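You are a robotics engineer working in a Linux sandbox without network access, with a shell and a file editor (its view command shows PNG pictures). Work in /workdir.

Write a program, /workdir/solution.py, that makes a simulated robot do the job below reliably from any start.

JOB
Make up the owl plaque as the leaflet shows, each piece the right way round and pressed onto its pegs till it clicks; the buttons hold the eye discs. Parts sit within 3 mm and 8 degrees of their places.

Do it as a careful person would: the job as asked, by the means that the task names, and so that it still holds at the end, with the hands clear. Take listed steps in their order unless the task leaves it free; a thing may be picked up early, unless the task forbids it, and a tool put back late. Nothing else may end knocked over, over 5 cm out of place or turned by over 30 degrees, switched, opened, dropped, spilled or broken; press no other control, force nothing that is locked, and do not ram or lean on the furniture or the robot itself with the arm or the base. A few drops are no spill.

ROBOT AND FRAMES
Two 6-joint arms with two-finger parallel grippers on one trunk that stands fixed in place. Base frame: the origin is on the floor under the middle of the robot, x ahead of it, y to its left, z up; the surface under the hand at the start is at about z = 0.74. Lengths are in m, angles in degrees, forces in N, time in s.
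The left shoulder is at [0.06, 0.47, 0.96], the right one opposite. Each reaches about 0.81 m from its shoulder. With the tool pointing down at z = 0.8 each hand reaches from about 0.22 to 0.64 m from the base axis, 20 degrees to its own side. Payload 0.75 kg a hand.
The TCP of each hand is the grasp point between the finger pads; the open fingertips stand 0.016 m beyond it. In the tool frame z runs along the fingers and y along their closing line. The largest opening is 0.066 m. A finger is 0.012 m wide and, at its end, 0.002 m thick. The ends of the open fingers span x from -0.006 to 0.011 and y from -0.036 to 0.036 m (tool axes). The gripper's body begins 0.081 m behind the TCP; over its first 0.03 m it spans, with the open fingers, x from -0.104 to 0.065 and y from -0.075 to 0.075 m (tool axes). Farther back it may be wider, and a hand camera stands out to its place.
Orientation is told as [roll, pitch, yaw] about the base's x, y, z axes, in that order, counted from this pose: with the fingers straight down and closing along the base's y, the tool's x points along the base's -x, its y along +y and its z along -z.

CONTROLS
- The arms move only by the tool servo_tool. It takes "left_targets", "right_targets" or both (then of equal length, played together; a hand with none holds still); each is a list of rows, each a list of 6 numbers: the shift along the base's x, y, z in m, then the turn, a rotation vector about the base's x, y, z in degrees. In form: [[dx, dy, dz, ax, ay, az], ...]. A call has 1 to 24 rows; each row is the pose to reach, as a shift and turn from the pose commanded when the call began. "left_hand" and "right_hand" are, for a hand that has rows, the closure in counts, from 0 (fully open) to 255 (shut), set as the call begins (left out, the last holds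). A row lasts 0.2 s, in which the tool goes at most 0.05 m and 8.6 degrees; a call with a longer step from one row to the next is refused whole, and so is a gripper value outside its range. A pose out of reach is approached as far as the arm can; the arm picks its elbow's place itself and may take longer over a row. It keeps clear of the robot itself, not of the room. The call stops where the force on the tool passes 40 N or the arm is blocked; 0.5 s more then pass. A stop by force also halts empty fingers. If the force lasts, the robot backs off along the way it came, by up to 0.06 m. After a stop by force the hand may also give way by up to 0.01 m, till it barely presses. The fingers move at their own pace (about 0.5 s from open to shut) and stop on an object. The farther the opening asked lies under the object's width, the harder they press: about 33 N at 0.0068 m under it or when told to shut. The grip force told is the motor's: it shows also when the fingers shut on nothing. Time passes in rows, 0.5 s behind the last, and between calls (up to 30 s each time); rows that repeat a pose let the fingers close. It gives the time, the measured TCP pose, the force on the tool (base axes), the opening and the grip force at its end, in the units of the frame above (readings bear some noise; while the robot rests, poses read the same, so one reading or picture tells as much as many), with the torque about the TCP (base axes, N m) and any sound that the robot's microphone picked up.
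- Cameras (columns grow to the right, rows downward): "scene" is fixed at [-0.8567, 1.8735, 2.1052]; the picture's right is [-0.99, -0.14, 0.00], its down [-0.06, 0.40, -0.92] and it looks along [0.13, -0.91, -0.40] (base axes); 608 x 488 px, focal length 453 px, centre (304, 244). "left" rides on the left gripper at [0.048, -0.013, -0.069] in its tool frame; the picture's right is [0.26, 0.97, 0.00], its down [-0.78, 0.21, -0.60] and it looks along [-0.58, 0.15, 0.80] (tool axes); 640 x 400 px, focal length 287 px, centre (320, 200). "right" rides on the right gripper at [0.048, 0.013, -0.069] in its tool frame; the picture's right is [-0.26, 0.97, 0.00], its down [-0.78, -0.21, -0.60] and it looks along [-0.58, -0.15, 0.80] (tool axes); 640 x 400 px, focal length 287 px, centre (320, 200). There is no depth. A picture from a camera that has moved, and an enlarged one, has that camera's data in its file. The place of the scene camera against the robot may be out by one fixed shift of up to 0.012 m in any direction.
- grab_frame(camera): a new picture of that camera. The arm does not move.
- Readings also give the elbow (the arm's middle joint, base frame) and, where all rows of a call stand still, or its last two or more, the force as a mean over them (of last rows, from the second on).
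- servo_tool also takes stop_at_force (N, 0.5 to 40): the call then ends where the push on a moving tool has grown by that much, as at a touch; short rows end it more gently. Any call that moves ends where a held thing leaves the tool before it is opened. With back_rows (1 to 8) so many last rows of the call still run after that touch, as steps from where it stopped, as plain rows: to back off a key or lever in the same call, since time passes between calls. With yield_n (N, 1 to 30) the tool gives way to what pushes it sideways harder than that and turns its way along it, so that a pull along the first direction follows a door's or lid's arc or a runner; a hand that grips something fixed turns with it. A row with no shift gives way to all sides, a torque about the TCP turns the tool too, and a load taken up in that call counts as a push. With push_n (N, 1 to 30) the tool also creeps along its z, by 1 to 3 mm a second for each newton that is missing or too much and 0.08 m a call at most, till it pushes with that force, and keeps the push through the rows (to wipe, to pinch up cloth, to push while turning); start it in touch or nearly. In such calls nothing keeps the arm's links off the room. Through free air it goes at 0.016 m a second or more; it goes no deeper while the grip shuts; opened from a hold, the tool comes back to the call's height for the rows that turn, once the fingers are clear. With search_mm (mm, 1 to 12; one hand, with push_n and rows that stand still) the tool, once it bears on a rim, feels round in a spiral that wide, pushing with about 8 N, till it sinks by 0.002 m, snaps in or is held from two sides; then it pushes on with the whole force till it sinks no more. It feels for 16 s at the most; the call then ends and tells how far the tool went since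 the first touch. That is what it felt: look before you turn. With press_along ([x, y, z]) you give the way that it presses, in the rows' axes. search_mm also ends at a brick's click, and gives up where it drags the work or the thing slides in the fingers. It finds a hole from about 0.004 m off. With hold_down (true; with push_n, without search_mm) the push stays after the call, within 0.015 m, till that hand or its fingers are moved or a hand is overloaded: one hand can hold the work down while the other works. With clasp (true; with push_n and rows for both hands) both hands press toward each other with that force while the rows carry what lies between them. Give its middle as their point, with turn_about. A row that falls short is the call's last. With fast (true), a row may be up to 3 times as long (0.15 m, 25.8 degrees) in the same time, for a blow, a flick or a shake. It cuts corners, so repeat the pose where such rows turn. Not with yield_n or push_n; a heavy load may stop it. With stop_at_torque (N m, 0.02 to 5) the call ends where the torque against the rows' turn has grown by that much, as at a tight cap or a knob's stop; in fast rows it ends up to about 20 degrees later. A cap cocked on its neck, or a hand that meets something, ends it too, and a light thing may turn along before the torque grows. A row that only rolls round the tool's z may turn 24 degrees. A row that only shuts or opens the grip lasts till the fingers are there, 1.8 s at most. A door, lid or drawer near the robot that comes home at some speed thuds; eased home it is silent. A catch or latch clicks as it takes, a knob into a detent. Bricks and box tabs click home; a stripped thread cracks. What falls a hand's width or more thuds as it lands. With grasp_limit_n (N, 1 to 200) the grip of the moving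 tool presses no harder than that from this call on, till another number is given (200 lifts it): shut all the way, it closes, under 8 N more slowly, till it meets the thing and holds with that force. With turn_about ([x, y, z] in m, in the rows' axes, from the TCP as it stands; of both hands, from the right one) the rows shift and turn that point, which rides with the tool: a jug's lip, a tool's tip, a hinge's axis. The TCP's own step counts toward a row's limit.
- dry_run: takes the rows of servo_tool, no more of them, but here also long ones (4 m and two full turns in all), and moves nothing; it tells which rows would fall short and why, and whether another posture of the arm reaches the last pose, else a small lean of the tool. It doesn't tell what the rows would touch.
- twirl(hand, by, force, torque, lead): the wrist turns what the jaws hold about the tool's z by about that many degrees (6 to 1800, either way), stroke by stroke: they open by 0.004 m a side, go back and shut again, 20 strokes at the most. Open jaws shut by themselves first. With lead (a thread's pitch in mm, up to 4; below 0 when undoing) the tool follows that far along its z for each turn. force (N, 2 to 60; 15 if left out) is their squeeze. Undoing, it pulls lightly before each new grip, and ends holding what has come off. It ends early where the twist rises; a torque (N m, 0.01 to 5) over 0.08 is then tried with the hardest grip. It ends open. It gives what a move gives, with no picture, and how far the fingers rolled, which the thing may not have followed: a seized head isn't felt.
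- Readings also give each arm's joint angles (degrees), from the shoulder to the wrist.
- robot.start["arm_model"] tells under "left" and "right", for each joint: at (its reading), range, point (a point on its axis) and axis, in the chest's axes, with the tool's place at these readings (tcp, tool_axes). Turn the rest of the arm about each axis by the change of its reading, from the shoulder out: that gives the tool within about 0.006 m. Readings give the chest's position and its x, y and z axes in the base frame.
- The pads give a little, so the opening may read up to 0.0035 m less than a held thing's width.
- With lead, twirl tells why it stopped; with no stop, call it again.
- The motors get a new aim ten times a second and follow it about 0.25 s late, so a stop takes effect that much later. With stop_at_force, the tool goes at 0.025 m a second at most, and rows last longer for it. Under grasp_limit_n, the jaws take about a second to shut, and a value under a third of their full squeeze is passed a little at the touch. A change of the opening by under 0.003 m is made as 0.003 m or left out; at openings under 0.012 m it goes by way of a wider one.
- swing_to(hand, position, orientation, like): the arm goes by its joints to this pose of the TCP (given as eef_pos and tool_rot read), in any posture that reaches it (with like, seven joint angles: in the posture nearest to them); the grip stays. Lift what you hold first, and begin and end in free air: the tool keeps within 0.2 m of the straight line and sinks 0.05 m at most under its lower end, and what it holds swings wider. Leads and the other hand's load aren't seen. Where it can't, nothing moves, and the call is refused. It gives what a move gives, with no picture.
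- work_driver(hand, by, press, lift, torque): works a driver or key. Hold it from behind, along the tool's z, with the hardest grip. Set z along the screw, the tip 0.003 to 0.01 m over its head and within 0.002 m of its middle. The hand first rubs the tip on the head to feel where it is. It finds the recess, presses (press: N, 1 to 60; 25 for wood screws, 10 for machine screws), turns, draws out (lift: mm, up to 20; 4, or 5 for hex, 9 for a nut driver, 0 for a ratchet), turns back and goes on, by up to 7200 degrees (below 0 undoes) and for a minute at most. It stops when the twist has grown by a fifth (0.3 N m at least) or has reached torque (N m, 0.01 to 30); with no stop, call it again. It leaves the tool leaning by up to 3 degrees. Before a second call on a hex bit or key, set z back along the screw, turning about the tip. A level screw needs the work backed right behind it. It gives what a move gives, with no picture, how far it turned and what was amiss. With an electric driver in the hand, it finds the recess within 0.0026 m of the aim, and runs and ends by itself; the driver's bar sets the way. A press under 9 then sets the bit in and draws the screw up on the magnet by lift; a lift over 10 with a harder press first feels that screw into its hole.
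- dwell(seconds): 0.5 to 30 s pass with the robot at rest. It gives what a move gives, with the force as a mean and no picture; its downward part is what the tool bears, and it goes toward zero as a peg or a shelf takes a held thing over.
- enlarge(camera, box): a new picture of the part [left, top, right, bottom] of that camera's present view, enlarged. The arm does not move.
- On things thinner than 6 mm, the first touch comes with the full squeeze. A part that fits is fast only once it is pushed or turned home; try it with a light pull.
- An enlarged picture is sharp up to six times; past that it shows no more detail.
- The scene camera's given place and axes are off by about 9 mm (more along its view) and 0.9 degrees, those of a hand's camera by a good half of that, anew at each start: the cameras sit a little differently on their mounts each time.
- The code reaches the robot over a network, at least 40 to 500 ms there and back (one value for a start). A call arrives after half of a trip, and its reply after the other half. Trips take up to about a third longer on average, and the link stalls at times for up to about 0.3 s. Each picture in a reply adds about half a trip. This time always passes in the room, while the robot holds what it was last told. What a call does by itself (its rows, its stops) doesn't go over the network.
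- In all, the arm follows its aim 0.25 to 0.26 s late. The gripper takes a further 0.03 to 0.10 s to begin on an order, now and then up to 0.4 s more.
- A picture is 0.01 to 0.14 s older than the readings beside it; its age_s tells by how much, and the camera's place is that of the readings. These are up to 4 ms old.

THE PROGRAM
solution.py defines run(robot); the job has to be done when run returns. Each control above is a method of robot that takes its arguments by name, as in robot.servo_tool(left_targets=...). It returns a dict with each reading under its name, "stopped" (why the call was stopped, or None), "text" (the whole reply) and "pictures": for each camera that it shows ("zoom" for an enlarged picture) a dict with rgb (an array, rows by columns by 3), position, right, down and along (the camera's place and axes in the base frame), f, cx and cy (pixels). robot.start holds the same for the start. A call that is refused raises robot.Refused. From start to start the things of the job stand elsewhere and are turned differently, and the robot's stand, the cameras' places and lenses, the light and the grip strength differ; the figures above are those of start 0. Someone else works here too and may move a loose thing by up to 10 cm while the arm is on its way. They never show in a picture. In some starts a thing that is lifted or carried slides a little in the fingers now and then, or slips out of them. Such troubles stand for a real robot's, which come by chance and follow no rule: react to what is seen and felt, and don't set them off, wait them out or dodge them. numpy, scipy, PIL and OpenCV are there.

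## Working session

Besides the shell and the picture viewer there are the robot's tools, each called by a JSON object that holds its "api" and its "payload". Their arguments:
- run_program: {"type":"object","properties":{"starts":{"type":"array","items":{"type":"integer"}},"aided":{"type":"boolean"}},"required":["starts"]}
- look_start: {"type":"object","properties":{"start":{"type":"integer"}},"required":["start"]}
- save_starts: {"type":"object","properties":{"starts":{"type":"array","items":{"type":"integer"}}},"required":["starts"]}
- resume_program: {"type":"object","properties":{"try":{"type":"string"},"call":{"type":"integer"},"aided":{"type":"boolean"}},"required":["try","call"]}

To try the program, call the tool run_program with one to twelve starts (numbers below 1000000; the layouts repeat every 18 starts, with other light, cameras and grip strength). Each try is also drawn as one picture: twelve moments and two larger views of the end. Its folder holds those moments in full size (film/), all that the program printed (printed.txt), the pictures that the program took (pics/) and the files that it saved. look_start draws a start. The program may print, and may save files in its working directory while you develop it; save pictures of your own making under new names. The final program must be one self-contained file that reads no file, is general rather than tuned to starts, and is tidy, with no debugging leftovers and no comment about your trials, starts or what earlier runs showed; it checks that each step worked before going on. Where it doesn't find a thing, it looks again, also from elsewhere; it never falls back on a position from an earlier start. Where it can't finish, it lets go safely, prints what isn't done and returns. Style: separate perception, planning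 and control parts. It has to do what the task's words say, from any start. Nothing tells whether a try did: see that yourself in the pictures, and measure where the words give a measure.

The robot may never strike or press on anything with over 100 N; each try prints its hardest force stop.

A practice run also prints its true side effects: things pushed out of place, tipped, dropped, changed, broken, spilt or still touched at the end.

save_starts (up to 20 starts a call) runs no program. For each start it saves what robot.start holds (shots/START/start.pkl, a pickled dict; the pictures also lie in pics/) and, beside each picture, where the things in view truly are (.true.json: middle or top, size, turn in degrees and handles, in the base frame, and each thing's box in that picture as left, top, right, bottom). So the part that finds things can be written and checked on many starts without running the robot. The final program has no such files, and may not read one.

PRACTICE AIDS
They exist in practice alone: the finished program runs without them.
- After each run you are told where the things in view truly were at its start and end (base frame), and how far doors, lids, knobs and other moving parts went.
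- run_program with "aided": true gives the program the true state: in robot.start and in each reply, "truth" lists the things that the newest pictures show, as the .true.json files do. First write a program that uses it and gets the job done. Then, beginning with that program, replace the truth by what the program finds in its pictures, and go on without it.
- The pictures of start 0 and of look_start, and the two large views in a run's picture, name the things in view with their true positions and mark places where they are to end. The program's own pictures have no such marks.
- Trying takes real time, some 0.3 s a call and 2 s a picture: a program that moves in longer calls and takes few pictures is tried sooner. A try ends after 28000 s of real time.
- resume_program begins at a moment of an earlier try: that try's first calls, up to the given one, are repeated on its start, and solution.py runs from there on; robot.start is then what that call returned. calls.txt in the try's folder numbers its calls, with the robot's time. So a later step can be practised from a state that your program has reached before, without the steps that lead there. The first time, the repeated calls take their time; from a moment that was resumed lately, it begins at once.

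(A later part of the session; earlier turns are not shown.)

{"api": "run_program", "payload": {"starts": [108,109,110,111,112,113,114,115,116,117,118,119]}}

```text
start 108: the program ran to its end; ended at 2966 s after 1424 calls; force stops 0; side effects: none; picture: runs/045_start108/film.png
truly, at the start (base frame, m): owl back board middle [0.296, 0.022, 0.753], turned -99.0 degrees; eye disc middle [0.455, 0.223, 0.745], turned -84.0 degrees; eye disc middle [0.427, -0.113, 0.745], turned 11.0 degrees; owl belly middle [0.337, 0.201, 0.745], turned -84.0 degrees; owl wing middle [0.443, 0.307, 0.745], turned -127.0 degrees; owl wing middle [0.34, -0.178, 0.745], turned 75.0 degrees; eye button middle [0.428, -0.336, 0.745], turned -80.0 degrees; eye button middle [0.326, -0.109, 0.745], turned 138.0 degrees; owl leaflet middle [0.622, 0.053, 0.873], turned -89.0 degrees
truly, at the end (base frame, m): owl back board middle [0.306, 0.026, 0.753], turned -99.0 degrees; eye disc middle [0.365, 0.048, 0.754], turned -76.0 degrees; eye disc middle [0.356, -0.013, 0.754], turned 62.0 degrees; owl belly middle [0.268, 0.032, 0.755], turned -99.0 degrees; owl beak middle [0.324, 0.023, 0.755], turned -100.0 degrees; owl wing middle [0.284, 0.081, 0.755], turned -99.0 degrees; owl wing middle [0.268, -0.02, 0.755], turned -99.0 degrees; eye button middle [0.365, 0.048, 0.765], turned 111.0 degrees; eye button middle [0.356, -0.013, 0.765], turned 130.0 degrees; ribbon reel middle [0.338, 0.585, 0.749], turned -110.0 degrees; pink mailer right inner wall middle [0.216, 0.626, 0.741], turned to 0.0 degrees (shut 90.0, open 0.0); pink mailer right wall top middle [0.216, 0.66, 0.741], turned to 0.0 degrees (shut 90.0, open 0.0); pink mailer right back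 ear middle [0.305, 0.704, 0.741], turned to 0.0 degrees (shut 90.0, open 0.0); pink mailer right outer wall middle [0.216, 0.695, 0.741], turned to -0.0 degrees (shut 90.0, open 0.0); owl leaflet middle [0.622, 0.053, 0.873], turned -89.0 degrees; pink mailer right lid wing middle [0.396, 0.715, 0.741], turned to 0.0 degrees (shut 90.0, open 0.0)
truly, parts that move: pink mailer right inner wall turns from 90 (shut) to 0 (open) degrees: 0 at the start, 0 to 0 on the way, 0 at the end; pink mailer right wall top turns from 90 (shut) to 0 (open) degrees: 0 at the start, 0 to 0 on the way, 0 at the end; pink mailer right back ear turns from 90 (shut) to 0 (open) degrees: 0 at the start, 0 to 0 on the way, 0 at the end; pink mailer right outer wall turns from 90 (shut) to 0 (open) degrees: -0 at the start, -0 to -0 on the way, -0 at the end; pink mailer right lid wing turns from 90 (shut) to 0 (open) degrees: 0 at the start, 0 to 0 on the way, 0 at the end; pink mailer right front ear turns from 90 (shut) to 0 (open) degrees: -0 at the start, -0 to -0 on the way, -0 at the end; pink mailer back wall turns from 90 (shut) to 0 (open) degrees: -0 at the start, -0 to -0 on the way, -0 at the end; pink mailer lid turns from 90 (shut) to 0 (open) degrees: -0 at the start, -0 to -0 on the way, -0 at the end
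Trying again: the right arm was stopped: stopped in row 5 (right hand): the held thing left the tool; the commanded pose is now the measured one.
Trying again: no loose perch was found.
Trying again: no loose perch was found.
Trying again: no loose perch was found.
Trying again: no loose perch was found.
Trying again: no loose perch was found.
Trying again: the perch is not seen where it was.
Trying again: neither arm can take the perch to its place.
Trying again: the left arm was stopped: stopped in row 5 (left hand): the held thing left the tool; the commanded pose is now the measured one.
The owl plaque is made up.

start 109: the program ran to its end; ended at 747 s after 548 calls; force stops 0; side effects: none; picture: runs/045_start109/film.png
truly, at the start (base frame, m): owl back board middle [0.323, 0.164, 0.753], turned 71.0 degrees; eye disc middle [0.311, 0.374, 0.745], turned 169.0 degrees; eye disc middle [0.33, -0.052, 0.745], turned 157.0 degrees; owl perch middle [0.252, -0.238, 0.745], turned 155.0 degrees; owl belly middle [0.234, -0.092, 0.745], turned -146.0 degrees; owl beak middle [0.487, 0.159, 0.745], turned 35.0 degrees; owl wing middle [0.469, 0.361, 0.745], turned 103.0 degrees; owl wing middle [0.382, -0.215, 0.745], turned -136.0 degrees; eye button middle [0.541, -0.208, 0.745], turned -35.0 degrees; eye button middle [0.406, 0.021, 0.745], turned -129.0 degrees; owl leaflet middle [0.632, 0.052, 0.873], turned -90.0 degrees
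truly, at the end (base frame, m): owl back board middle [0.329, 0.159, 0.753], turned 71.0 degrees; eye disc middle [0.287, 0.207, 0.754], turned 18.0 degrees; owl perch middle [0.422, 0.127, 0.755], turned -109.0 degrees; owl belly middle [0.365, 0.147, 0.755], turned 71.0 degrees; owl beak middle [0.312, 0.165, 0.755], turned 71.0 degrees; owl wing middle [0.341, 0.101, 0.755], turned 71.0 degrees; owl wing middle [0.374, 0.198, 0.755], turned 71.0 degrees; eye button middle [0.287, 0.206, 0.765], turned 92.0 degrees; bead box middle [0.188, 0.585, 0.749], turned -82.0 degrees; ribbon reel middle [0.338, 0.635, 0.749], turned -110.0 degrees; pink mailer right inner wall middle [0.215, 0.676, 0.741], turned to 0.0 degrees (shut 90.0, open 0.0); pink mailer right wall top middle [0.215, 0.71, 0.741], turned to 0.0 degrees (shut 90.0, open 0.0); owl leaflet middle [0.632, 0.052, 0.873], turned -90.0 degrees; pink mailer right back ear middle [0.304, 0.754, 0.741], turned to 0.0 degrees (shut 90.0, open 0.0); pink mailer right outer wall middle [0.215, 0.745, 0.741], turned to -0.0 degrees (shut 90.0, open 0.0); pink mailer right lid wing middle [0.395, 0.765, 0.741], turned to 0.0 degrees (shut 90.0, open 0.0)
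truly, parts that move: pink mailer right inner wall turns from 90 (shut) to 0 (open) degrees: 0 at the start, 0 to 0 on the way, 0 at the end; pink mailer right wall top turns from 90 (shut) to 0 (open) degrees: 0 at the start, 0 to 0 on the way, 0 at the end; pink mailer right back ear turns from 90 (shut) to 0 (open) degrees: 0 at the start, 0 to 0 on the way, 0 at the end; pink mailer right outer wall turns from 90 (shut) to 0 (open) degrees: -0 at the start, -0 to -0 on the way, -0 at the end; pink mailer right lid wing turns from 90 (shut) to 0 (open) degrees: 0 at the start, 0 to 0 on the way, 0 at the end; pink mailer right front ear turns from 90 (shut) to 0 (open) degrees: -0 at the start, -0 to -0 on the way, -0 at the end
The owl plaque is made up.

start 110: the program ran to its end; ended at 833 s after 688 calls; force stops 0; side effects: none; picture: runs/045_start110/film.png
truly, at the start (base frame, m): owl back board middle [0.339, -0.013, 0.753], turned 80.0 degrees; eye disc middle [0.464, 0.265, 0.745], turned -163.0 degrees; eye disc middle [0.517, -0.161, 0.745], turned 105.0 degrees; owl perch middle [0.373, -0.247, 0.745], turned -121.0 degrees; owl belly middle [0.449, 0.152, 0.745], turned -166.0 degrees; owl beak middle [0.33, 0.166, 0.745], turned 173.0 degrees; owl wing middle [0.551, 0.213, 0.745], turned 177.0 degrees; owl wing middle [0.357, -0.349, 0.745], turned -82.0 degrees; eye button middle [0.543, -0.047, 0.745], turned -133.0 degrees; eye button middle [0.644, -0.285, 0.745], turned -162.0 degrees; owl leaflet middle [0.682, -0.03, 0.873], turned -90.0 degrees; bead box middle [0.238, 0.485, 0.749], turned -82.0 degrees; ribbon reel middle [0.388, 0.535, 0.749], turned -110.0 degrees
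truly, at the end (base frame, m): owl back board middle [0.354, -0.002, 0.753], turned 81.0 degrees; eye disc middle [0.305, 0.038, 0.754], turned 146.0 degrees; eye disc middle [0.296, -0.024, 0.754], turned 135.0 degrees; owl perch middle [0.451, -0.019, 0.755], turned 80.0 degrees; owl belly middle [0.392, -0.009, 0.755], turned 81.0 degrees; owl beak middle [0.337, 0.001, 0.755], turned 81.0 degrees; owl wing middle [0.393, 0.043, 0.755], turned 80.0 degrees; owl wing middle [0.376, -0.058, 0.755], turned 80.0 degrees; eye button middle [0.306, 0.037, 0.765], turned -22.0 degrees; eye button middle [0.295, -0.024, 0.765], turned -72.0 degrees; ribbon reel middle [0.388, 0.535, 0.749], turned -110.0 degrees; pink mailer right inner wall middle [0.266, 0.576, 0.741], turned to 0.0 degrees (shut 90.0, open 0.0); pink mailer right wall top middle [0.266, 0.61, 0.741], turned to 0.0 degrees (shut 90.0, open 0.0); pink mailer right outer wall middle [0.266, 0.645, 0.741], turned to -0.0 degrees (shut 90.0, open 0.0); pink mailer right back ear middle [0.355, 0.654, 0.741], turned to 0.0 degrees (shut 90.0, open 0.0); pink mailer right front ear middle [0.176, 0.654, 0.741], turned to -0.0 degrees (shut 90.0, open 0.0)
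truly, parts that move: pink mailer right inner wall turns from 90 (shut) to 0 (open) degrees: 0 at the start, 0 to 0 on the way, 0 at the end; pink mailer right wall top turns from 90 (shut) to 0 (open) degrees: 0 at the start, 0 to 0 on the way, 0 at the end; pink mailer right outer wall turns from 90 (shut) to 0 (open) degrees: -0 at the start, -0 to -0 on the way, -0 at the end; pink mailer right back ear turns from 90 (shut) to 0 (open) degrees: 0 at the start, 0 to 0 on the way, 0 at the end; pink mailer right front ear turns from 90 (shut) to 0 (open) degrees: -0 at the start, -0 to -0 on the way, -0 at the end; pink mailer right lid wing turns from 90 (shut) to 0 (open) degrees: 0 at the start, 0 to 0 on the way, 0 at the end
Trying again: the beak is not seen where it was.
Trying again: the wing does not go onto its pegs.
The owl plaque is made up.

start 111: the program ran to its end; ended at 575 s after 472 calls; force stops 0; side effects: none; picture: runs/045_start111/film.png
truly, at the start (base frame, m): owl back board middle [0.38, 0.012, 0.753], turned -90.0 degrees; eye disc middle [0.347, 0.258, 0.745], turned -118.0 degrees; eye disc middle [0.292, -0.271, 0.745], turned 53.0 degrees; owl perch middle [0.375, -0.178, 0.745], turned 29.0 degrees; owl belly middle [0.377, 0.163, 0.745], turned -141.0 degrees; owl beak middle [0.505, 0.134, 0.745], turned -177.0 degrees; owl wing middle [0.456, 0.287, 0.745], turned 118.0 degrees; owl wing middle [0.504, -0.301, 0.745], turned 28.0 degrees; eye button middle [0.538, -0.136, 0.745], turned -1.0 degrees; eye button middle [0.531, -0.032, 0.745], turned -179.0 degrees; owl leaflet middle [0.682, 0.02, 0.873], turned -90.0 degrees
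truly, at the end (base frame, m): owl back board middle [0.384, 0.01, 0.753], turned -92.0 degrees; eye disc middle [0.439, 0.038, 0.754], turned 78.0 degrees; eye disc middle [0.437, -0.023, 0.754], turned -90.0 degrees; owl perch middle [0.285, 0.013, 0.755], turned 88.0 degrees; owl belly middle [0.345, 0.011, 0.755], turned -92.0 degrees; owl beak middle [0.402, 0.009, 0.755], turned -91.0 degrees; owl wing middle [0.355, 0.062, 0.755], turned -92.0 degrees; owl wing middle [0.352, -0.04, 0.755], turned -92.0 degrees; eye button middle [0.437, -0.023, 0.765], turned 36.0 degrees; ribbon reel middle [0.388, 0.585, 0.749], turned -110.0 degrees; pink mailer right inner wall middle [0.266, 0.626, 0.741], turned to 0.0 degrees (shut 90.0, open 0.0); pink mailer right wall top middle [0.266, 0.66, 0.741], turned to 0.0 degrees (shut 90.0, open 0.0); pink mailer right outer wall middle [0.266, 0.695, 0.741], turned to -0.0 degrees (shut 90.0, open 0.0); pink mailer right back ear middle [0.355, 0.704, 0.741], turned to 0.0 degrees (shut 90.0, open 0.0); pink mailer right front ear middle [0.176, 0.704, 0.741], turned to -0.0 degrees (shut 90.0, open 0.0); owl leaflet middle [0.682, 0.02, 0.873], turned -90.0 degrees
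truly, parts that move: pink mailer right inner wall turns from 90 (shut) to 0 (open) degrees: 0 at the start, 0 to 0 on the way, 0 at the end; pink mailer right wall top turns from 90 (shut) to 0 (open) degrees: 0 at the start, 0 to 0 on the way, 0 at the end; pink mailer right outer wall turns from 90 (shut) to 0 (open) degrees: -0 at the start, -0 to -0 on the way, -0 at the end; pink mailer right back ear turns from 90 (shut) to 0 (open) degrees: 0 at the start, 0 to 0 on the way, 0 at the end; pink mailer right front ear turns from 90 (shut) to 0 (open) degrees: -0 at the start, -0 to -0 on the way, -0 at the end
The owl plaque is made up.

start 112: the program ran to its end; ended at 766 s after 650 calls; force stops 0; side effects: none; picture: runs/045_start112/film.png
truly, at the start (base frame, m): owl back board middle [0.399, 0.045, 0.753], turned -101.0 degrees; eye disc middle [0.567, -0.091, 0.745], turned -1.0 degrees; eye disc middle [0.483, -0.145, 0.745], turned -6.0 degrees; owl perch middle [0.649, -0.251, 0.745], turned 24.0 degrees; owl belly middle [0.351, 0.193, 0.745], turned 77.0 degrees; owl beak middle [0.544, 0.228, 0.745], turned -170.0 degrees; owl wing middle [0.455, 0.222, 0.745], turned 5.0 degrees; owl wing middle [0.422, -0.183, 0.745], turned -7.0 degrees; eye button middle [0.301, -0.277, 0.745], turned -48.0 degrees; eye button middle [0.527, -0.223, 0.745], turned -40.0 degrees; owl leaflet middle [0.719, 0.068, 0.873], turned -94.0 degrees
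truly, at the end (base frame, m): owl back board middle [0.403, 0.046, 0.753], turned -102.0 degrees; eye disc middle [0.45, 0.004, 0.754], turned 45.0 degrees; eye disc middle [0.462, 0.065, 0.754], turned 45.0 degrees; owl perch middle [0.307, 0.066, 0.755], turned 78.0 degrees; owl belly middle [0.365, 0.054, 0.755], turned -102.0 degrees; owl beak middle [0.421, 0.042, 0.755], turned -102.0 degrees; owl wing middle [0.384, 0.102, 0.755], turned -102.0 degrees; owl wing middle [0.363, 0.002, 0.755], turned -102.0 degrees; eye button middle [0.45, 0.004, 0.765], turned 103.0 degrees; eye button middle [0.463, 0.065, 0.765], turned -11.0 degrees; bead box middle [0.288, 0.535, 0.749], turned -82.0 degrees; pink mailer right inner wall middle [0.316, 0.626, 0.741], turned to 0.0 degrees (shut 90.0, open 0.0); ribbon reel middle [0.438, 0.585, 0.749], turned -110.0 degrees; pink mailer right wall top middle [0.316, 0.66, 0.741], turned to 0.0 degrees (shut 90.0, open 0.0); pink mailer right outer wall middle [0.316, 0.695, 0.741], turned to -0.0 degrees (shut 90.0, open 0.0); pink mailer right front ear middle [0.226, 0.704, 0.741], turned to -0.0 degrees (shut 90.0, open 0.0)
truly, parts that move: pink mailer right inner wall turns from 90 (shut) to 0 (open) degrees: 0 at the start, 0 to 0 on the way, 0 at the end; pink mailer right wall top turns from 90 (shut) to 0 (open) degrees: 0 at the start, 0 to 0 on the way, 0 at the end; pink mailer right outer wall turns from 90 (shut) to 0 (open) degrees: -0 at the start, -0 to -0 on the way, -0 at the end; pink mailer right front ear turns from 90 (shut) to 0 (open) degrees: -0 at the start, -0 to -0 on the way, -0 at the end; pink mailer right back ear turns from 90 (shut) to 0 (open) degrees: 0 at the start, 0 to 0 on the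 way, 0 at the end; pink mailer right lid wing turns from 90 (shut) to 0 (open) degrees: 0 at the start, 0 to 0 on the way, 0 at the end
Trying again: the eye button does not go onto its pegs.
The owl plaque is made up.

start 113: the program ran to its end; ended at 626 s after 494 calls; force stops 0; side effects: none; picture: runs/045_start113/film.png
truly, at the start (base frame, m): owl back board middle [0.318, 0.04, 0.753], turned -79.0 degrees; eye disc middle [0.411, 0.242, 0.745], turned -142.0 degrees; owl perch middle [0.331, -0.201, 0.745], turned -67.0 degrees; owl belly middle [0.307, 0.261, 0.745], turned -59.0 degrees; owl beak middle [0.487, 0.271, 0.745], turned 92.0 degrees; owl wing middle [0.388, 0.354, 0.745], turned 84.0 degrees; owl wing middle [0.495, -0.22, 0.745], turned 8.0 degrees; eye button middle [0.244, -0.243, 0.745], turned 41.0 degrees; eye button middle [0.48, -0.06, 0.745], turned 134.0 degrees; owl leaflet middle [0.62, 0.085, 0.873], turned -92.0 degrees
truly, at the end (base frame, m): owl back board middle [0.329, 0.041, 0.753], turned -80.0 degrees; eye disc middle [0.377, 0.081, 0.754], turned -172.0 degrees; eye disc middle [0.388, 0.02, 0.754], turned 34.0 degrees; owl belly middle [0.291, 0.034, 0.755], turned -80.0 degrees; owl beak middle [0.346, 0.044, 0.755], turned -80.0 degrees; owl wing middle [0.289, 0.085, 0.755], turned -80.0 degrees; owl wing middle [0.308, -0.015, 0.755], turned -80.0 degrees; eye button middle [0.388, 0.02, 0.765], turned -150.0 degrees; eye button middle [0.377, 0.081, 0.765], turned -137.0 degrees; ribbon reel middle [0.338, 0.585, 0.749], turned -110.0 degrees; pink mailer right inner wall middle [0.216, 0.626, 0.741], turned to 0.0 degrees (shut 90.0, open 0.0); pink mailer right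 wall top middle [0.216, 0.66, 0.741], turned to 0.0 degrees (shut 90.0, open 0.0); pink mailer right back ear middle [0.305, 0.704, 0.741], turned to 0.0 degrees (shut 90.0, open 0.0); pink mailer right outer wall middle [0.216, 0.695, 0.741], turned to -0.0 degrees (shut 90.0, open 0.0); owl leaflet middle [0.62, 0.085, 0.873], turned -92.0 degrees; pink mailer right lid wing middle [0.396, 0.715, 0.741], turned to 0.0 degrees (shut 90.0, open 0.0)
truly, parts that move: pink mailer right inner wall turns from 90 (shut) to 0 (open) degrees: 0 at the start, 0 to 0 on the way, 0 at the end; pink mailer right wall top turns from 90 (shut) to 0 (open) degrees: 0 at the start, 0 to 0 on the way, 0 at the end; pink mailer right back ear turns from 90 (shut) to 0 (open) degrees: 0 at the start, 0 to 0 on the way, 0 at the end; pink mailer right outer wall turns from 90 (shut) to 0 (open) degrees: -0 at the start, -0 to -0 on the way, -0 at the end; pink mailer right lid wing turns from 90 (shut) to 0 (open) degrees: 0 at the start, 0 to 0 on the way, 0 at the end; pink mailer right front ear turns from 90 (shut) to 0 (open) degrees: -0 at the start, -0 to -0 on the way, -0 at the end; pink mailer back wall turns from 90 (shut) to 0 (open) degrees: -0 at the start, -0 to -0 on the way, -0 at the end
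The owl plaque is made up.

start 114: the program ran to its end; ended at 887 s after 595 calls; force stops 0; side effects: none; picture: runs/045_start114/film.png
truly, at the start (base frame, m): owl back board middle [0.495, -0.121, 0.753], turned -82.0 degrees; eye disc middle [0.603, 0.197, 0.745], turned -33.0 degrees; eye disc middle [0.515, -0.314, 0.745], turned -113.0 degrees; owl perch middle [0.379, -0.294, 0.745], turned 131.0 degrees; owl belly middle [0.477, 0.185, 0.745], turned 9.0 degrees; owl beak middle [0.415, 0.055, 0.745], turned -64.0 degrees; owl wing middle [0.349, 0.175, 0.745], turned 10.0 degrees; owl wing middle [0.407, -0.404, 0.745], turned -134.0 degrees; eye button middle [0.584, -0.317, 0.745], turned -118.0 degrees; eye button middle [0.607, -0.419, 0.745], turned 151.0 degrees; owl leaflet middle [0.732, -0.13, 0.873], turned -90.0 degrees
truly, at the end (base frame, m): owl back board middle [0.448, -0.088, 0.753], turned -82.0 degrees; eye disc middle [0.506, -0.112, 0.754], turned 142.0 degrees; eye disc middle [0.498, -0.05, 0.754], turned 152.0 degrees; owl perch middle [0.35, -0.102, 0.755], turned -82.0 degrees; owl belly middle [0.41, -0.093, 0.755], turned -82.0 degrees; owl beak middle [0.466, -0.086, 0.755], turned -83.0 degrees; owl wing middle [0.411, -0.042, 0.755], turned -82.0 degrees; owl wing middle [0.424, -0.143, 0.755], turned -82.0 degrees; eye button middle [0.506, -0.112, 0.765], turned -72.0 degrees; eye button middle [0.498, -0.05, 0.765], turned 157.0 degrees; pink mailer right inner wall middle [0.316, 0.476, 0.741], turned to 0.0 degrees (shut 90.0, open 0.0); bead box middle [0.288, 0.385, 0.749], turned -82.0 degrees; pink mailer right wall top middle [0.316, 0.51, 0.741], turned to 0.0 degrees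 (shut 90.0, open 0.0); pink mailer right outer wall middle [0.316, 0.545, 0.741], turned to -0.0 degrees (shut 90.0, open 0.0); pink mailer right front ear middle [0.226, 0.554, 0.741], turned to -0.0 degrees (shut 90.0, open 0.0); ribbon reel middle [0.438, 0.435, 0.749], turned -110.0 degrees
truly, parts that move: pink mailer right inner wall turns from 90 (shut) to 0 (open) degrees: 0 at the start, 0 to 0 on the way, 0 at the end; pink mailer right wall top turns from 90 (shut) to 0 (open) degrees: 0 at the start, 0 to 0 on the way, 0 at the end; pink mailer right outer wall turns from 90 (shut) to 0 (open) degrees: -0 at the start, -0 to -0 on the way, -0 at the end; pink mailer right front ear turns from 90 (shut) to 0 (open) degrees: -0 at the start, -0 to -0 on the way, -0 at the end; pink mailer right back ear turns from 90 (shut) to 0 (open) degrees: 0 at the start, 0 to 0 on the way, 0 at the end; pink mailer right lid wing turns from 90 (shut) to 0 (open) degrees: 0 at the start, 0 to 0 on the way, 0 at the end; pink mailer front wall turns from 90 (shut) to 0 (open) degrees: 0 at the start, 0 to 0 on the way, 0 at the end; pink mailer tuck flap turns from 90 (shut) to 0 (open) degrees: -0 at the start, -0 to -0 on the way, -0 at the end
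Trying again: the right arm was stopped: stopped in row 5 (right hand): the held thing left the tool; the commanded pose is now the measured one.
The owl plaque is made up.

start 115: the program ran to its end; ended at 837 s after 733 calls; force stops 0; side effects: none; picture: runs/045_start115/film.png
truly, at the start (base frame, m): owl back board middle [0.375, -0.07, 0.753], turned -86.0 degrees; eye disc middle [0.582, 0.22, 0.745], turned 133.0 degrees; eye disc middle [0.422, -0.252, 0.745], turned 5.0 degrees; owl perch middle [0.272, -0.339, 0.745], turned 124.0 degrees; owl belly middle [0.376, 0.085, 0.745], turned -24.0 degrees; owl beak middle [0.498, 0.081, 0.745], turned 158.0 degrees; owl wing middle [0.406, 0.177, 0.745], turned 96.0 degrees; owl wing middle [0.433, -0.318, 0.745], turned 104.0 degrees; eye button middle [0.36, -0.296, 0.745], turned -95.0 degrees; eye button middle [0.479, -0.242, 0.745], turned -85.0 degrees; owl leaflet middle [0.653, -0.098, 0.873], turned -93.0 degrees; bead box middle [0.238, 0.435, 0.749], turned -82.0 degrees
truly, at the end (base frame, m): owl back board middle [0.389, -0.058, 0.753], turned -85.0 degrees; eye disc middle [0.441, -0.022, 0.754], turned 119.0 degrees; eye disc middle [0.446, -0.083, 0.754], turned -9.0 degrees; owl perch middle [0.291, -0.066, 0.755], turned -85.0 degrees; owl belly middle [0.351, -0.061, 0.755], turned -85.0 degrees; owl beak middle [0.407, -0.056, 0.755], turned -84.0 degrees; owl wing middle [0.354, -0.009, 0.755], turned -85.0 degrees; owl wing middle [0.363, -0.111, 0.755], turned -85.0 degrees; eye button middle [0.441, -0.022, 0.765], turned 70.0 degrees; eye button middle [0.446, -0.084, 0.765], turned -59.0 degrees; bead box middle [0.238, 0.435, 0.749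], turned -82.0 degrees; ribbon reel middle [0.388, 0.485, 0.749], turned -110.0 degrees; pink mailer right inner wall middle [0.266, 0.526, 0.741], turned to 0.0 degrees (shut 90.0, open 0.0); pink mailer right wall top middle [0.266, 0.56, 0.741], turned to 0.0 degrees (shut 90.0, open 0.0); pink mailer right outer wall middle [0.266, 0.595, 0.741], turned to -0.0 degrees (shut 90.0, open 0.0); pink mailer right back ear middle [0.355, 0.604, 0.741], turned to 0.0 degrees (shut 90.0, open 0.0)
truly, parts that move: pink mailer right inner wall turns from 90 (shut) to 0 (open) degrees: 0 at the start, 0 to 0 on the way, 0 at the end; pink mailer right wall top turns from 90 (shut) to 0 (open) degrees: 0 at the start, 0 to 0 on the way, 0 at the end; pink mailer right outer wall turns from 90 (shut) to 0 (open) degrees: -0 at the start, -0 to -0 on the way, -0 at the end; pink mailer right back ear turns from 90 (shut) to 0 (open) degrees: 0 at the start, 0 to 0 on the way, 0 at the end; pink mailer right lid wing turns from 90 (shut) to 0 (open) degrees: 0 at the start, 0 to 0 on the way, 0 at the end; pink mailer right front ear turns from 90 (shut) to 0 (open) degrees: -0 at the start, -0 to -0 on the way, -0 at the end
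Trying again: the wing does not go onto its pegs.
The owl plaque is made up.

start 116: the program ran to its end; ended at 554 s after 434 calls; force stops 0; side effects: none; picture: runs/045_start116/film.png
truly, at the start (base frame, m): owl back board middle [0.446, -0.03, 0.753], turned -90.0 degrees; eye disc middle [0.464, -0.165, 0.745], turned -123.0 degrees; eye disc middle [0.493, -0.353, 0.745], turned 168.0 degrees; owl perch middle [0.344, -0.245, 0.745], turned -51.0 degrees; owl belly middle [0.358, 0.123, 0.745], turned -49.0 degrees; owl beak middle [0.382, 0.248, 0.745], turned -25.0 degrees; owl wing middle [0.474, 0.195, 0.745], turned 21.0 degrees; owl wing middle [0.421, -0.375, 0.745], turned -7.0 degrees; eye button middle [0.372, -0.146, 0.745], turned -70.0 degrees; eye button middle [0.444, -0.271, 0.745], turned -12.0 degrees; owl leaflet middle [0.703, -0.086, 0.873], turned -97.0 degrees; bead box middle [0.288, 0.485, 0.749], turned -82.0 degrees
truly, at the end (base frame, m): owl back board middle [0.458, -0.025, 0.753], turned -89.0 degrees; eye disc middle [0.513, -0.055, 0.754], turned -43.0 degrees; eye disc middle [0.512, 0.007, 0.754], turned -12.0 degrees; owl perch middle [0.359, -0.027, 0.755], turned -89.0 degrees; owl belly middle [0.419, -0.026, 0.755], turned -89.0 degrees; owl beak middle [0.476, -0.025, 0.755], turned -89.0 degrees; owl wing middle [0.426, 0.025, 0.755], turned -89.0 degrees; owl wing middle [0.428, -0.077, 0.755], turned -89.0 degrees; eye button middle [0.513, -0.056, 0.765], turned 93.0 degrees; eye button middle [0.512, 0.006, 0.765], turned -175.0 degrees; bead box middle [0.288, 0.485, 0.749], turned -82.0 degrees; pink mailer right inner wall middle [0.316, 0.576, 0.741], turned to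 0.0 degrees (shut 90.0, open 0.0); ribbon reel middle [0.438, 0.535, 0.749], turned -110.0 degrees; pink mailer right wall top middle [0.316, 0.61, 0.741], turned to 0.0 degrees (shut 90.0, open 0.0); pink mailer right outer wall middle [0.316, 0.645, 0.741], turned to -0.0 degrees (shut 90.0, open 0.0); pink mailer right front ear middle [0.226, 0.654, 0.741], turned to -0.0 degrees (shut 90.0, open 0.0)
truly, parts that move: pink mailer right inner wall turns from 90 (shut) to 0 (open) degrees: 0 at the start, 0 to 0 on the way, 0 at the end; pink mailer right wall top turns from 90 (shut) to 0 (open) degrees: 0 at the start, 0 to 0 on the way, 0 at the end; pink mailer right outer wall turns from 90 (shut) to 0 (open) degrees: -0 at the start, -0 to -0 on the way, -0 at the end; pink mailer right front ear turns from 90 (shut) to 0 (open) degrees: -0 at the start, -0 to -0 on the way, -0 at the end; pink mailer right back ear turns from 90 (shut) to 0 (open) degrees: 0 at the start, 0 to 0 on the way, 0 at the end; pink mailer right lid wing turns from 90 (shut) to 0 (open) degrees: 0 at the start, 0 to 0 on the way, 0 at the end; pink mailer back wall turns from 90 (shut) to 0 (open) degrees: -0 at the start, -0 to -0 on the way, -0 at the end
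The owl plaque is made up.

start 117: the program ran to its end; ended at 646 s after 518 calls; force stops 0; side effects: none; picture: runs/045_start117/film.png
truly, at the start (base frame, m): owl back board middle [0.339, -0.002, 0.753], turned -100.0 degrees; eye disc middle [0.446, 0.148, 0.745], turned 40.0 degrees; eye disc middle [0.321, -0.2, 0.745], turned 151.0 degrees; owl perch middle [0.279, -0.312, 0.745], turned -163.0 degrees; owl belly middle [0.326, 0.211, 0.745], turned 97.0 degrees; owl beak middle [0.39, 0.307, 0.745], turned 162.0 degrees; owl wing middle [0.458, 0.215, 0.745], turned 90.0 degrees; owl wing middle [0.518, -0.246, 0.745], turned 98.0 degrees; eye button middle [0.498, 0.022, 0.745], turned -17.0 degrees; eye button middle [0.539, -0.171, 0.745], turned -142.0 degrees; owl leaflet middle [0.626, 0.118, 0.873], turned -90.0 degrees
truly, at the end (base frame, m): owl back board middle [0.369, 0.001, 0.753], turned -102.0 degrees; eye disc middle [0.429, 0.02, 0.754], turned -72.0 degrees; eye disc middle [0.416, -0.041, 0.754], turned 19.0 degrees; owl perch middle [0.273, 0.021, 0.755], turned -102.0 degrees; owl belly middle [0.332, 0.009, 0.755], turned -102.0 degrees; owl beak middle [0.387, -0.003, 0.755], turned -103.0 degrees; owl wing middle [0.35, 0.057, 0.755], turned -102.0 degrees; owl wing middle [0.329, -0.043, 0.755], turned -102.0 degrees; eye button middle [0.429, 0.02, 0.765], turned -9.0 degrees; eye button middle [0.416, -0.041, 0.765], turned -115.0 degrees; ribbon reel middle [0.338, 0.585, 0.749], turned -110.0 degrees; bead box middle [0.188, 0.535, 0.749], turned -82.0 degrees; pink mailer right inner wall middle [0.216, 0.626, 0.741], turned to 0.0 degrees (shut 90.0, open 0.0); pink mailer right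 wall top middle [0.216, 0.66, 0.741], turned to 0.0 degrees (shut 90.0, open 0.0); pink mailer right outer wall middle [0.216, 0.695, 0.741], turned to -0.0 degrees (shut 90.0, open 0.0); pink mailer right front ear middle [0.126, 0.704, 0.741], turned to -0.0 degrees (shut 90.0, open 0.0)
truly, parts that move: pink mailer right inner wall turns from 90 (shut) to 0 (open) degrees: 0 at the start, 0 to 0 on the way, 0 at the end; pink mailer right wall top turns from 90 (shut) to 0 (open) degrees: 0 at the start, 0 to 0 on the way, 0 at the end; pink mailer right outer wall turns from 90 (shut) to 0 (open) degrees: -0 at the start, -0 to -0 on the way, -0 at the end; pink mailer right lid wing turns from 90 (shut) to 0 (open) degrees: 0 at the start, 0 to 0 on the way, 0 at the end; pink mailer right front ear turns from 90 (shut) to 0 (open) degrees: -0 at the start, -0 to -0 on the way, -0 at the end
Trying again: the left arm was stopped: stopped in row 5 (left hand): the held thing left the tool; the commanded pose is now the measured one.
The owl plaque is made up.

start 118: the program ran to its end; ended at 592 s after 505 calls; force stops 0; side effects: none; picture: runs/045_start118/film.png
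truly, at the start (base frame, m): owl back board middle [0.396, -0.13, 0.753], turned -90.0 degrees; eye disc middle [0.453, 0.073, 0.745], turned -121.0 degrees; eye disc middle [0.288, -0.436, 0.745], turned -31.0 degrees; owl perch middle [0.479, -0.372, 0.745], turned -171.0 degrees; owl wing middle [0.586, 0.149, 0.745], turned 143.0 degrees; owl wing middle [0.291, -0.266, 0.745], turned 111.0 degrees; eye button middle [0.393, -0.259, 0.745], turned 82.0 degrees; eye button middle [0.471, -0.251, 0.745], turned 61.0 degrees; owl leaflet middle [0.682, -0.13, 0.873], turned -90.0 degrees
truly, at the end (base frame, m): owl back board middle [0.398, -0.13, 0.753], turned -90.0 degrees; eye disc middle [0.453, -0.161, 0.754], turned 178.0 degrees; eye disc middle [0.452, -0.099, 0.754], turned -110.0 degrees; owl perch middle [0.299, -0.13, 0.755], turned -90.0 degrees; owl belly middle [0.359, -0.13, 0.755], turned -90.0 degrees; owl beak middle [0.416, -0.13, 0.755], turned -92.0 degrees; owl wing middle [0.367, -0.181, 0.755], turned -90.0 degrees; owl wing middle [0.367, -0.079, 0.755], turned -90.0 degrees; eye button middle [0.452, -0.161, 0.765], turned 102.0 degrees; eye button middle [0.452, -0.099, 0.765], turned 61.0 degrees; pink mailer right inner wall middle [0.265, 0.476, 0.741], turned to 0.0 degrees (shut 90.0, open 0.0); pink mailer right wall top middle [0.265, 0.51, 0.741], turned to 0.0 degrees (shut 90.0, open 0.0); bead box middle [0.238, 0.385, 0.749], turned -82.0 degrees; ribbon reel middle [0.388, 0.435, 0.749], turned -110.0 degrees; pink mailer right outer wall middle [0.265, 0.545, 0.741], turned to -0.0 degrees (shut 90.0, open 0.0); pink mailer right back ear middle [0.354, 0.554, 0.741], turned to 0.0 degrees (shut 90.0, open 0.0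)
truly, parts that move: pink mailer right inner wall turns from 90 (shut) to 0 (open) degrees: 0 at the start, 0 to 0 on the way, 0 at the end; pink mailer right wall top turns from 90 (shut) to 0 (open) degrees: 0 at the start, 0 to 0 on the way, 0 at the end; pink mailer right outer wall turns from 90 (shut) to 0 (open) degrees: -0 at the start, -0 to -0 on the way, -0 at the end; pink mailer right back ear turns from 90 (shut) to 0 (open) degrees: 0 at the start, 0 to 0 on the way, 0 at the end; pink mailer right front ear turns from 90 (shut) to 0 (open) degrees: -0 at the start, -0 to -0 on the way, -0 at the end; pink mailer right lid wing turns from 90 (shut) to 0 (open) degrees: 0 at the start, 0 to 0 on the way, 0 at the end
Trying again: the perch is not seen where it was.
Trying again: the fingers missed the wing.
The owl plaque is made up.

start 119: the program ran to its end; ended at 827 s after 737 calls; force stops 0; side effects: none; picture: runs/045_start119/film.png
truly, at the start (base frame, m): owl back board middle [0.41, -0.027, 0.753], turned 105.0 degrees; eye disc middle [0.581, -0.229, 0.745], turned 80.0 degrees; eye disc middle [0.326, -0.25, 0.745], turned -157.0 degrees; owl perch middle [0.382, -0.376, 0.745], turned 50.0 degrees; owl belly middle [0.484, 0.208, 0.745], turned 84.0 degrees; owl beak middle [0.397, 0.23, 0.745], turned 127.0 degrees; owl wing middle [0.566, 0.145, 0.745], turned 13.0 degrees; owl wing middle [0.486, -0.288, 0.745], turned -159.0 degrees; eye button middle [0.585, -0.091, 0.745], turned -30.0 degrees; eye button middle [0.411, -0.259, 0.745], turned -84.0 degrees; owl leaflet middle [0.732, -0.08, 0.873], turned -90.0 degrees
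truly, at the end (base frame, m): owl back board middle [0.425, -0.015, 0.753], turned 105.0 degrees; eye disc middle [0.365, 0.0, 0.754], turned 95.0 degrees; eye disc middle [0.381, -0.06, 0.754], turned -143.0 degrees; owl perch middle [0.52, 0.01, 0.755], turned 105.0 degrees; owl belly middle [0.462, -0.006, 0.755], turned 105.0 degrees; owl beak middle [0.408, -0.02, 0.755], turned 105.0 degrees; owl wing middle [0.441, 0.042, 0.755], turned 105.0 degrees; owl wing middle [0.468, -0.057, 0.755], turned 105.0 degrees; eye button middle [0.365, 0.0, 0.765], turned -54.0 degrees; eye button middle [0.381, -0.06, 0.765], turned -68.0 degrees; bead box middle [0.288, 0.435, 0.749], turned -82.0 degrees; pink mailer right inner wall middle [0.316, 0.526, 0.741], turned to 0.0 degrees (shut 90.0, open 0.0); pink mailer right wall top middle [0.316, 0.56, 0.741], turned to 0.0 degrees (shut 90.0, open 0.0); ribbon reel middle [0.438, 0.485, 0.749], turned -110.0 degrees; pink mailer right outer wall middle [0.316, 0.595, 0.741], turned to -0.0 degrees (shut 90.0, open 0.0); pink mailer right front ear middle [0.226, 0.604, 0.741], turned to -0.0 degrees (shut 90.0, open 0.0)
truly, parts that move: pink mailer right inner wall turns from 90 (shut) to 0 (open) degrees: 0 at the start, 0 to 0 on the way, 0 at the end; pink mailer right wall top turns from 90 (shut) to 0 (open) degrees: 0 at the start, 0 to 0 on the way, 0 at the end; pink mailer right outer wall turns from 90 (shut) to 0 (open) degrees: -0 at the start, -0 to -0 on the way, -0 at the end; pink mailer right front ear turns from 90 (shut) to 0 (open) degrees: -0 at the start, -0 to -0 on the way, -0 at the end; pink mailer right back ear turns from 90 (shut) to 0 (open) degrees: 0 at the start, 0 to 0 on the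 way, 0 at the end; pink mailer right lid wing turns from 90 (shut) to 0 (open) degrees: 0 at the start, 0 to 0 on the way, 0 at the end
Trying again: the wing does not go onto its pegs.
The owl plaque is made up.
```

```bash
cd /workdir; ls runs | tail -15; wc -l dev/src/*.py; grep -n "" runs/045_start108/log.txt | wc -l; cat dev/brief.sh; cat dev/mk.sh
```

```text
043_start99
044_start100
044_start98
045_start108
045_start109
045_start110
045_start111
045_start112
045_start113
045_start114
045_start115
045_start116
045_start117
045_start118
045_start119
   127 dev/src/00_head.py
   232 dev/src/10_parts.py
   207 dev/src/20_perception.py
   127 dev/src/25_finding.py
   184 dev/src/30_model.py
   198 dev/src/35_scene.py
   379 dev/src/40_planning.py
   112 dev/src/50_control.py
   466 dev/src/60_job.py
  2032 total
788
#!/bin/bash
for d in $(for r in "$@"; do ls -d /workdir/runs/0$r*; done); do echo "##### $d"; grep -E "MOVE|Trying|Giving|Not done|made up|THREADED|None  tipz|seated.*False|fallen|SLID|PUSHED|standing|UPTURNED|full push|Error|While|snap|slid|board False.*tipz [0-5]?[0-9]\.|sink to ([6-9]|[1-9][0-9])\." $d/log.txt | awk '/sink to/{printf "x"; next} /heard/{printf "(snap)"; next} {print substr($0,1,170)}'; done
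#!/bin/bash
cd /workdir; cat dev/src/*.py dev/probe.py "$@" > solution.py; python -c "import ast;ast.parse(open('solution.py').read())"
```

```bash
cd /workdir; cut -c1-200 runs/045_start108/printed.txt | head -80
```

```text
Trying again: the right arm was stopped: stopped in row 5 (right hand): the held thing left the tool; the commanded pose is now the measured one.
Trying again: no loose perch was found.
Trying again: no loose perch was found.
Trying again: no loose perch was found.
Trying again: no loose perch was found.
Trying again: no loose perch was found.
Trying again: the perch is not seen where it was.
Trying again: neither arm can take the perch to its place.
Trying again: the left arm was stopped: stopped in row 5 (left hand): the held thing left the tool; the commanded pose is now the measured one.
The owl plaque is made up.
```

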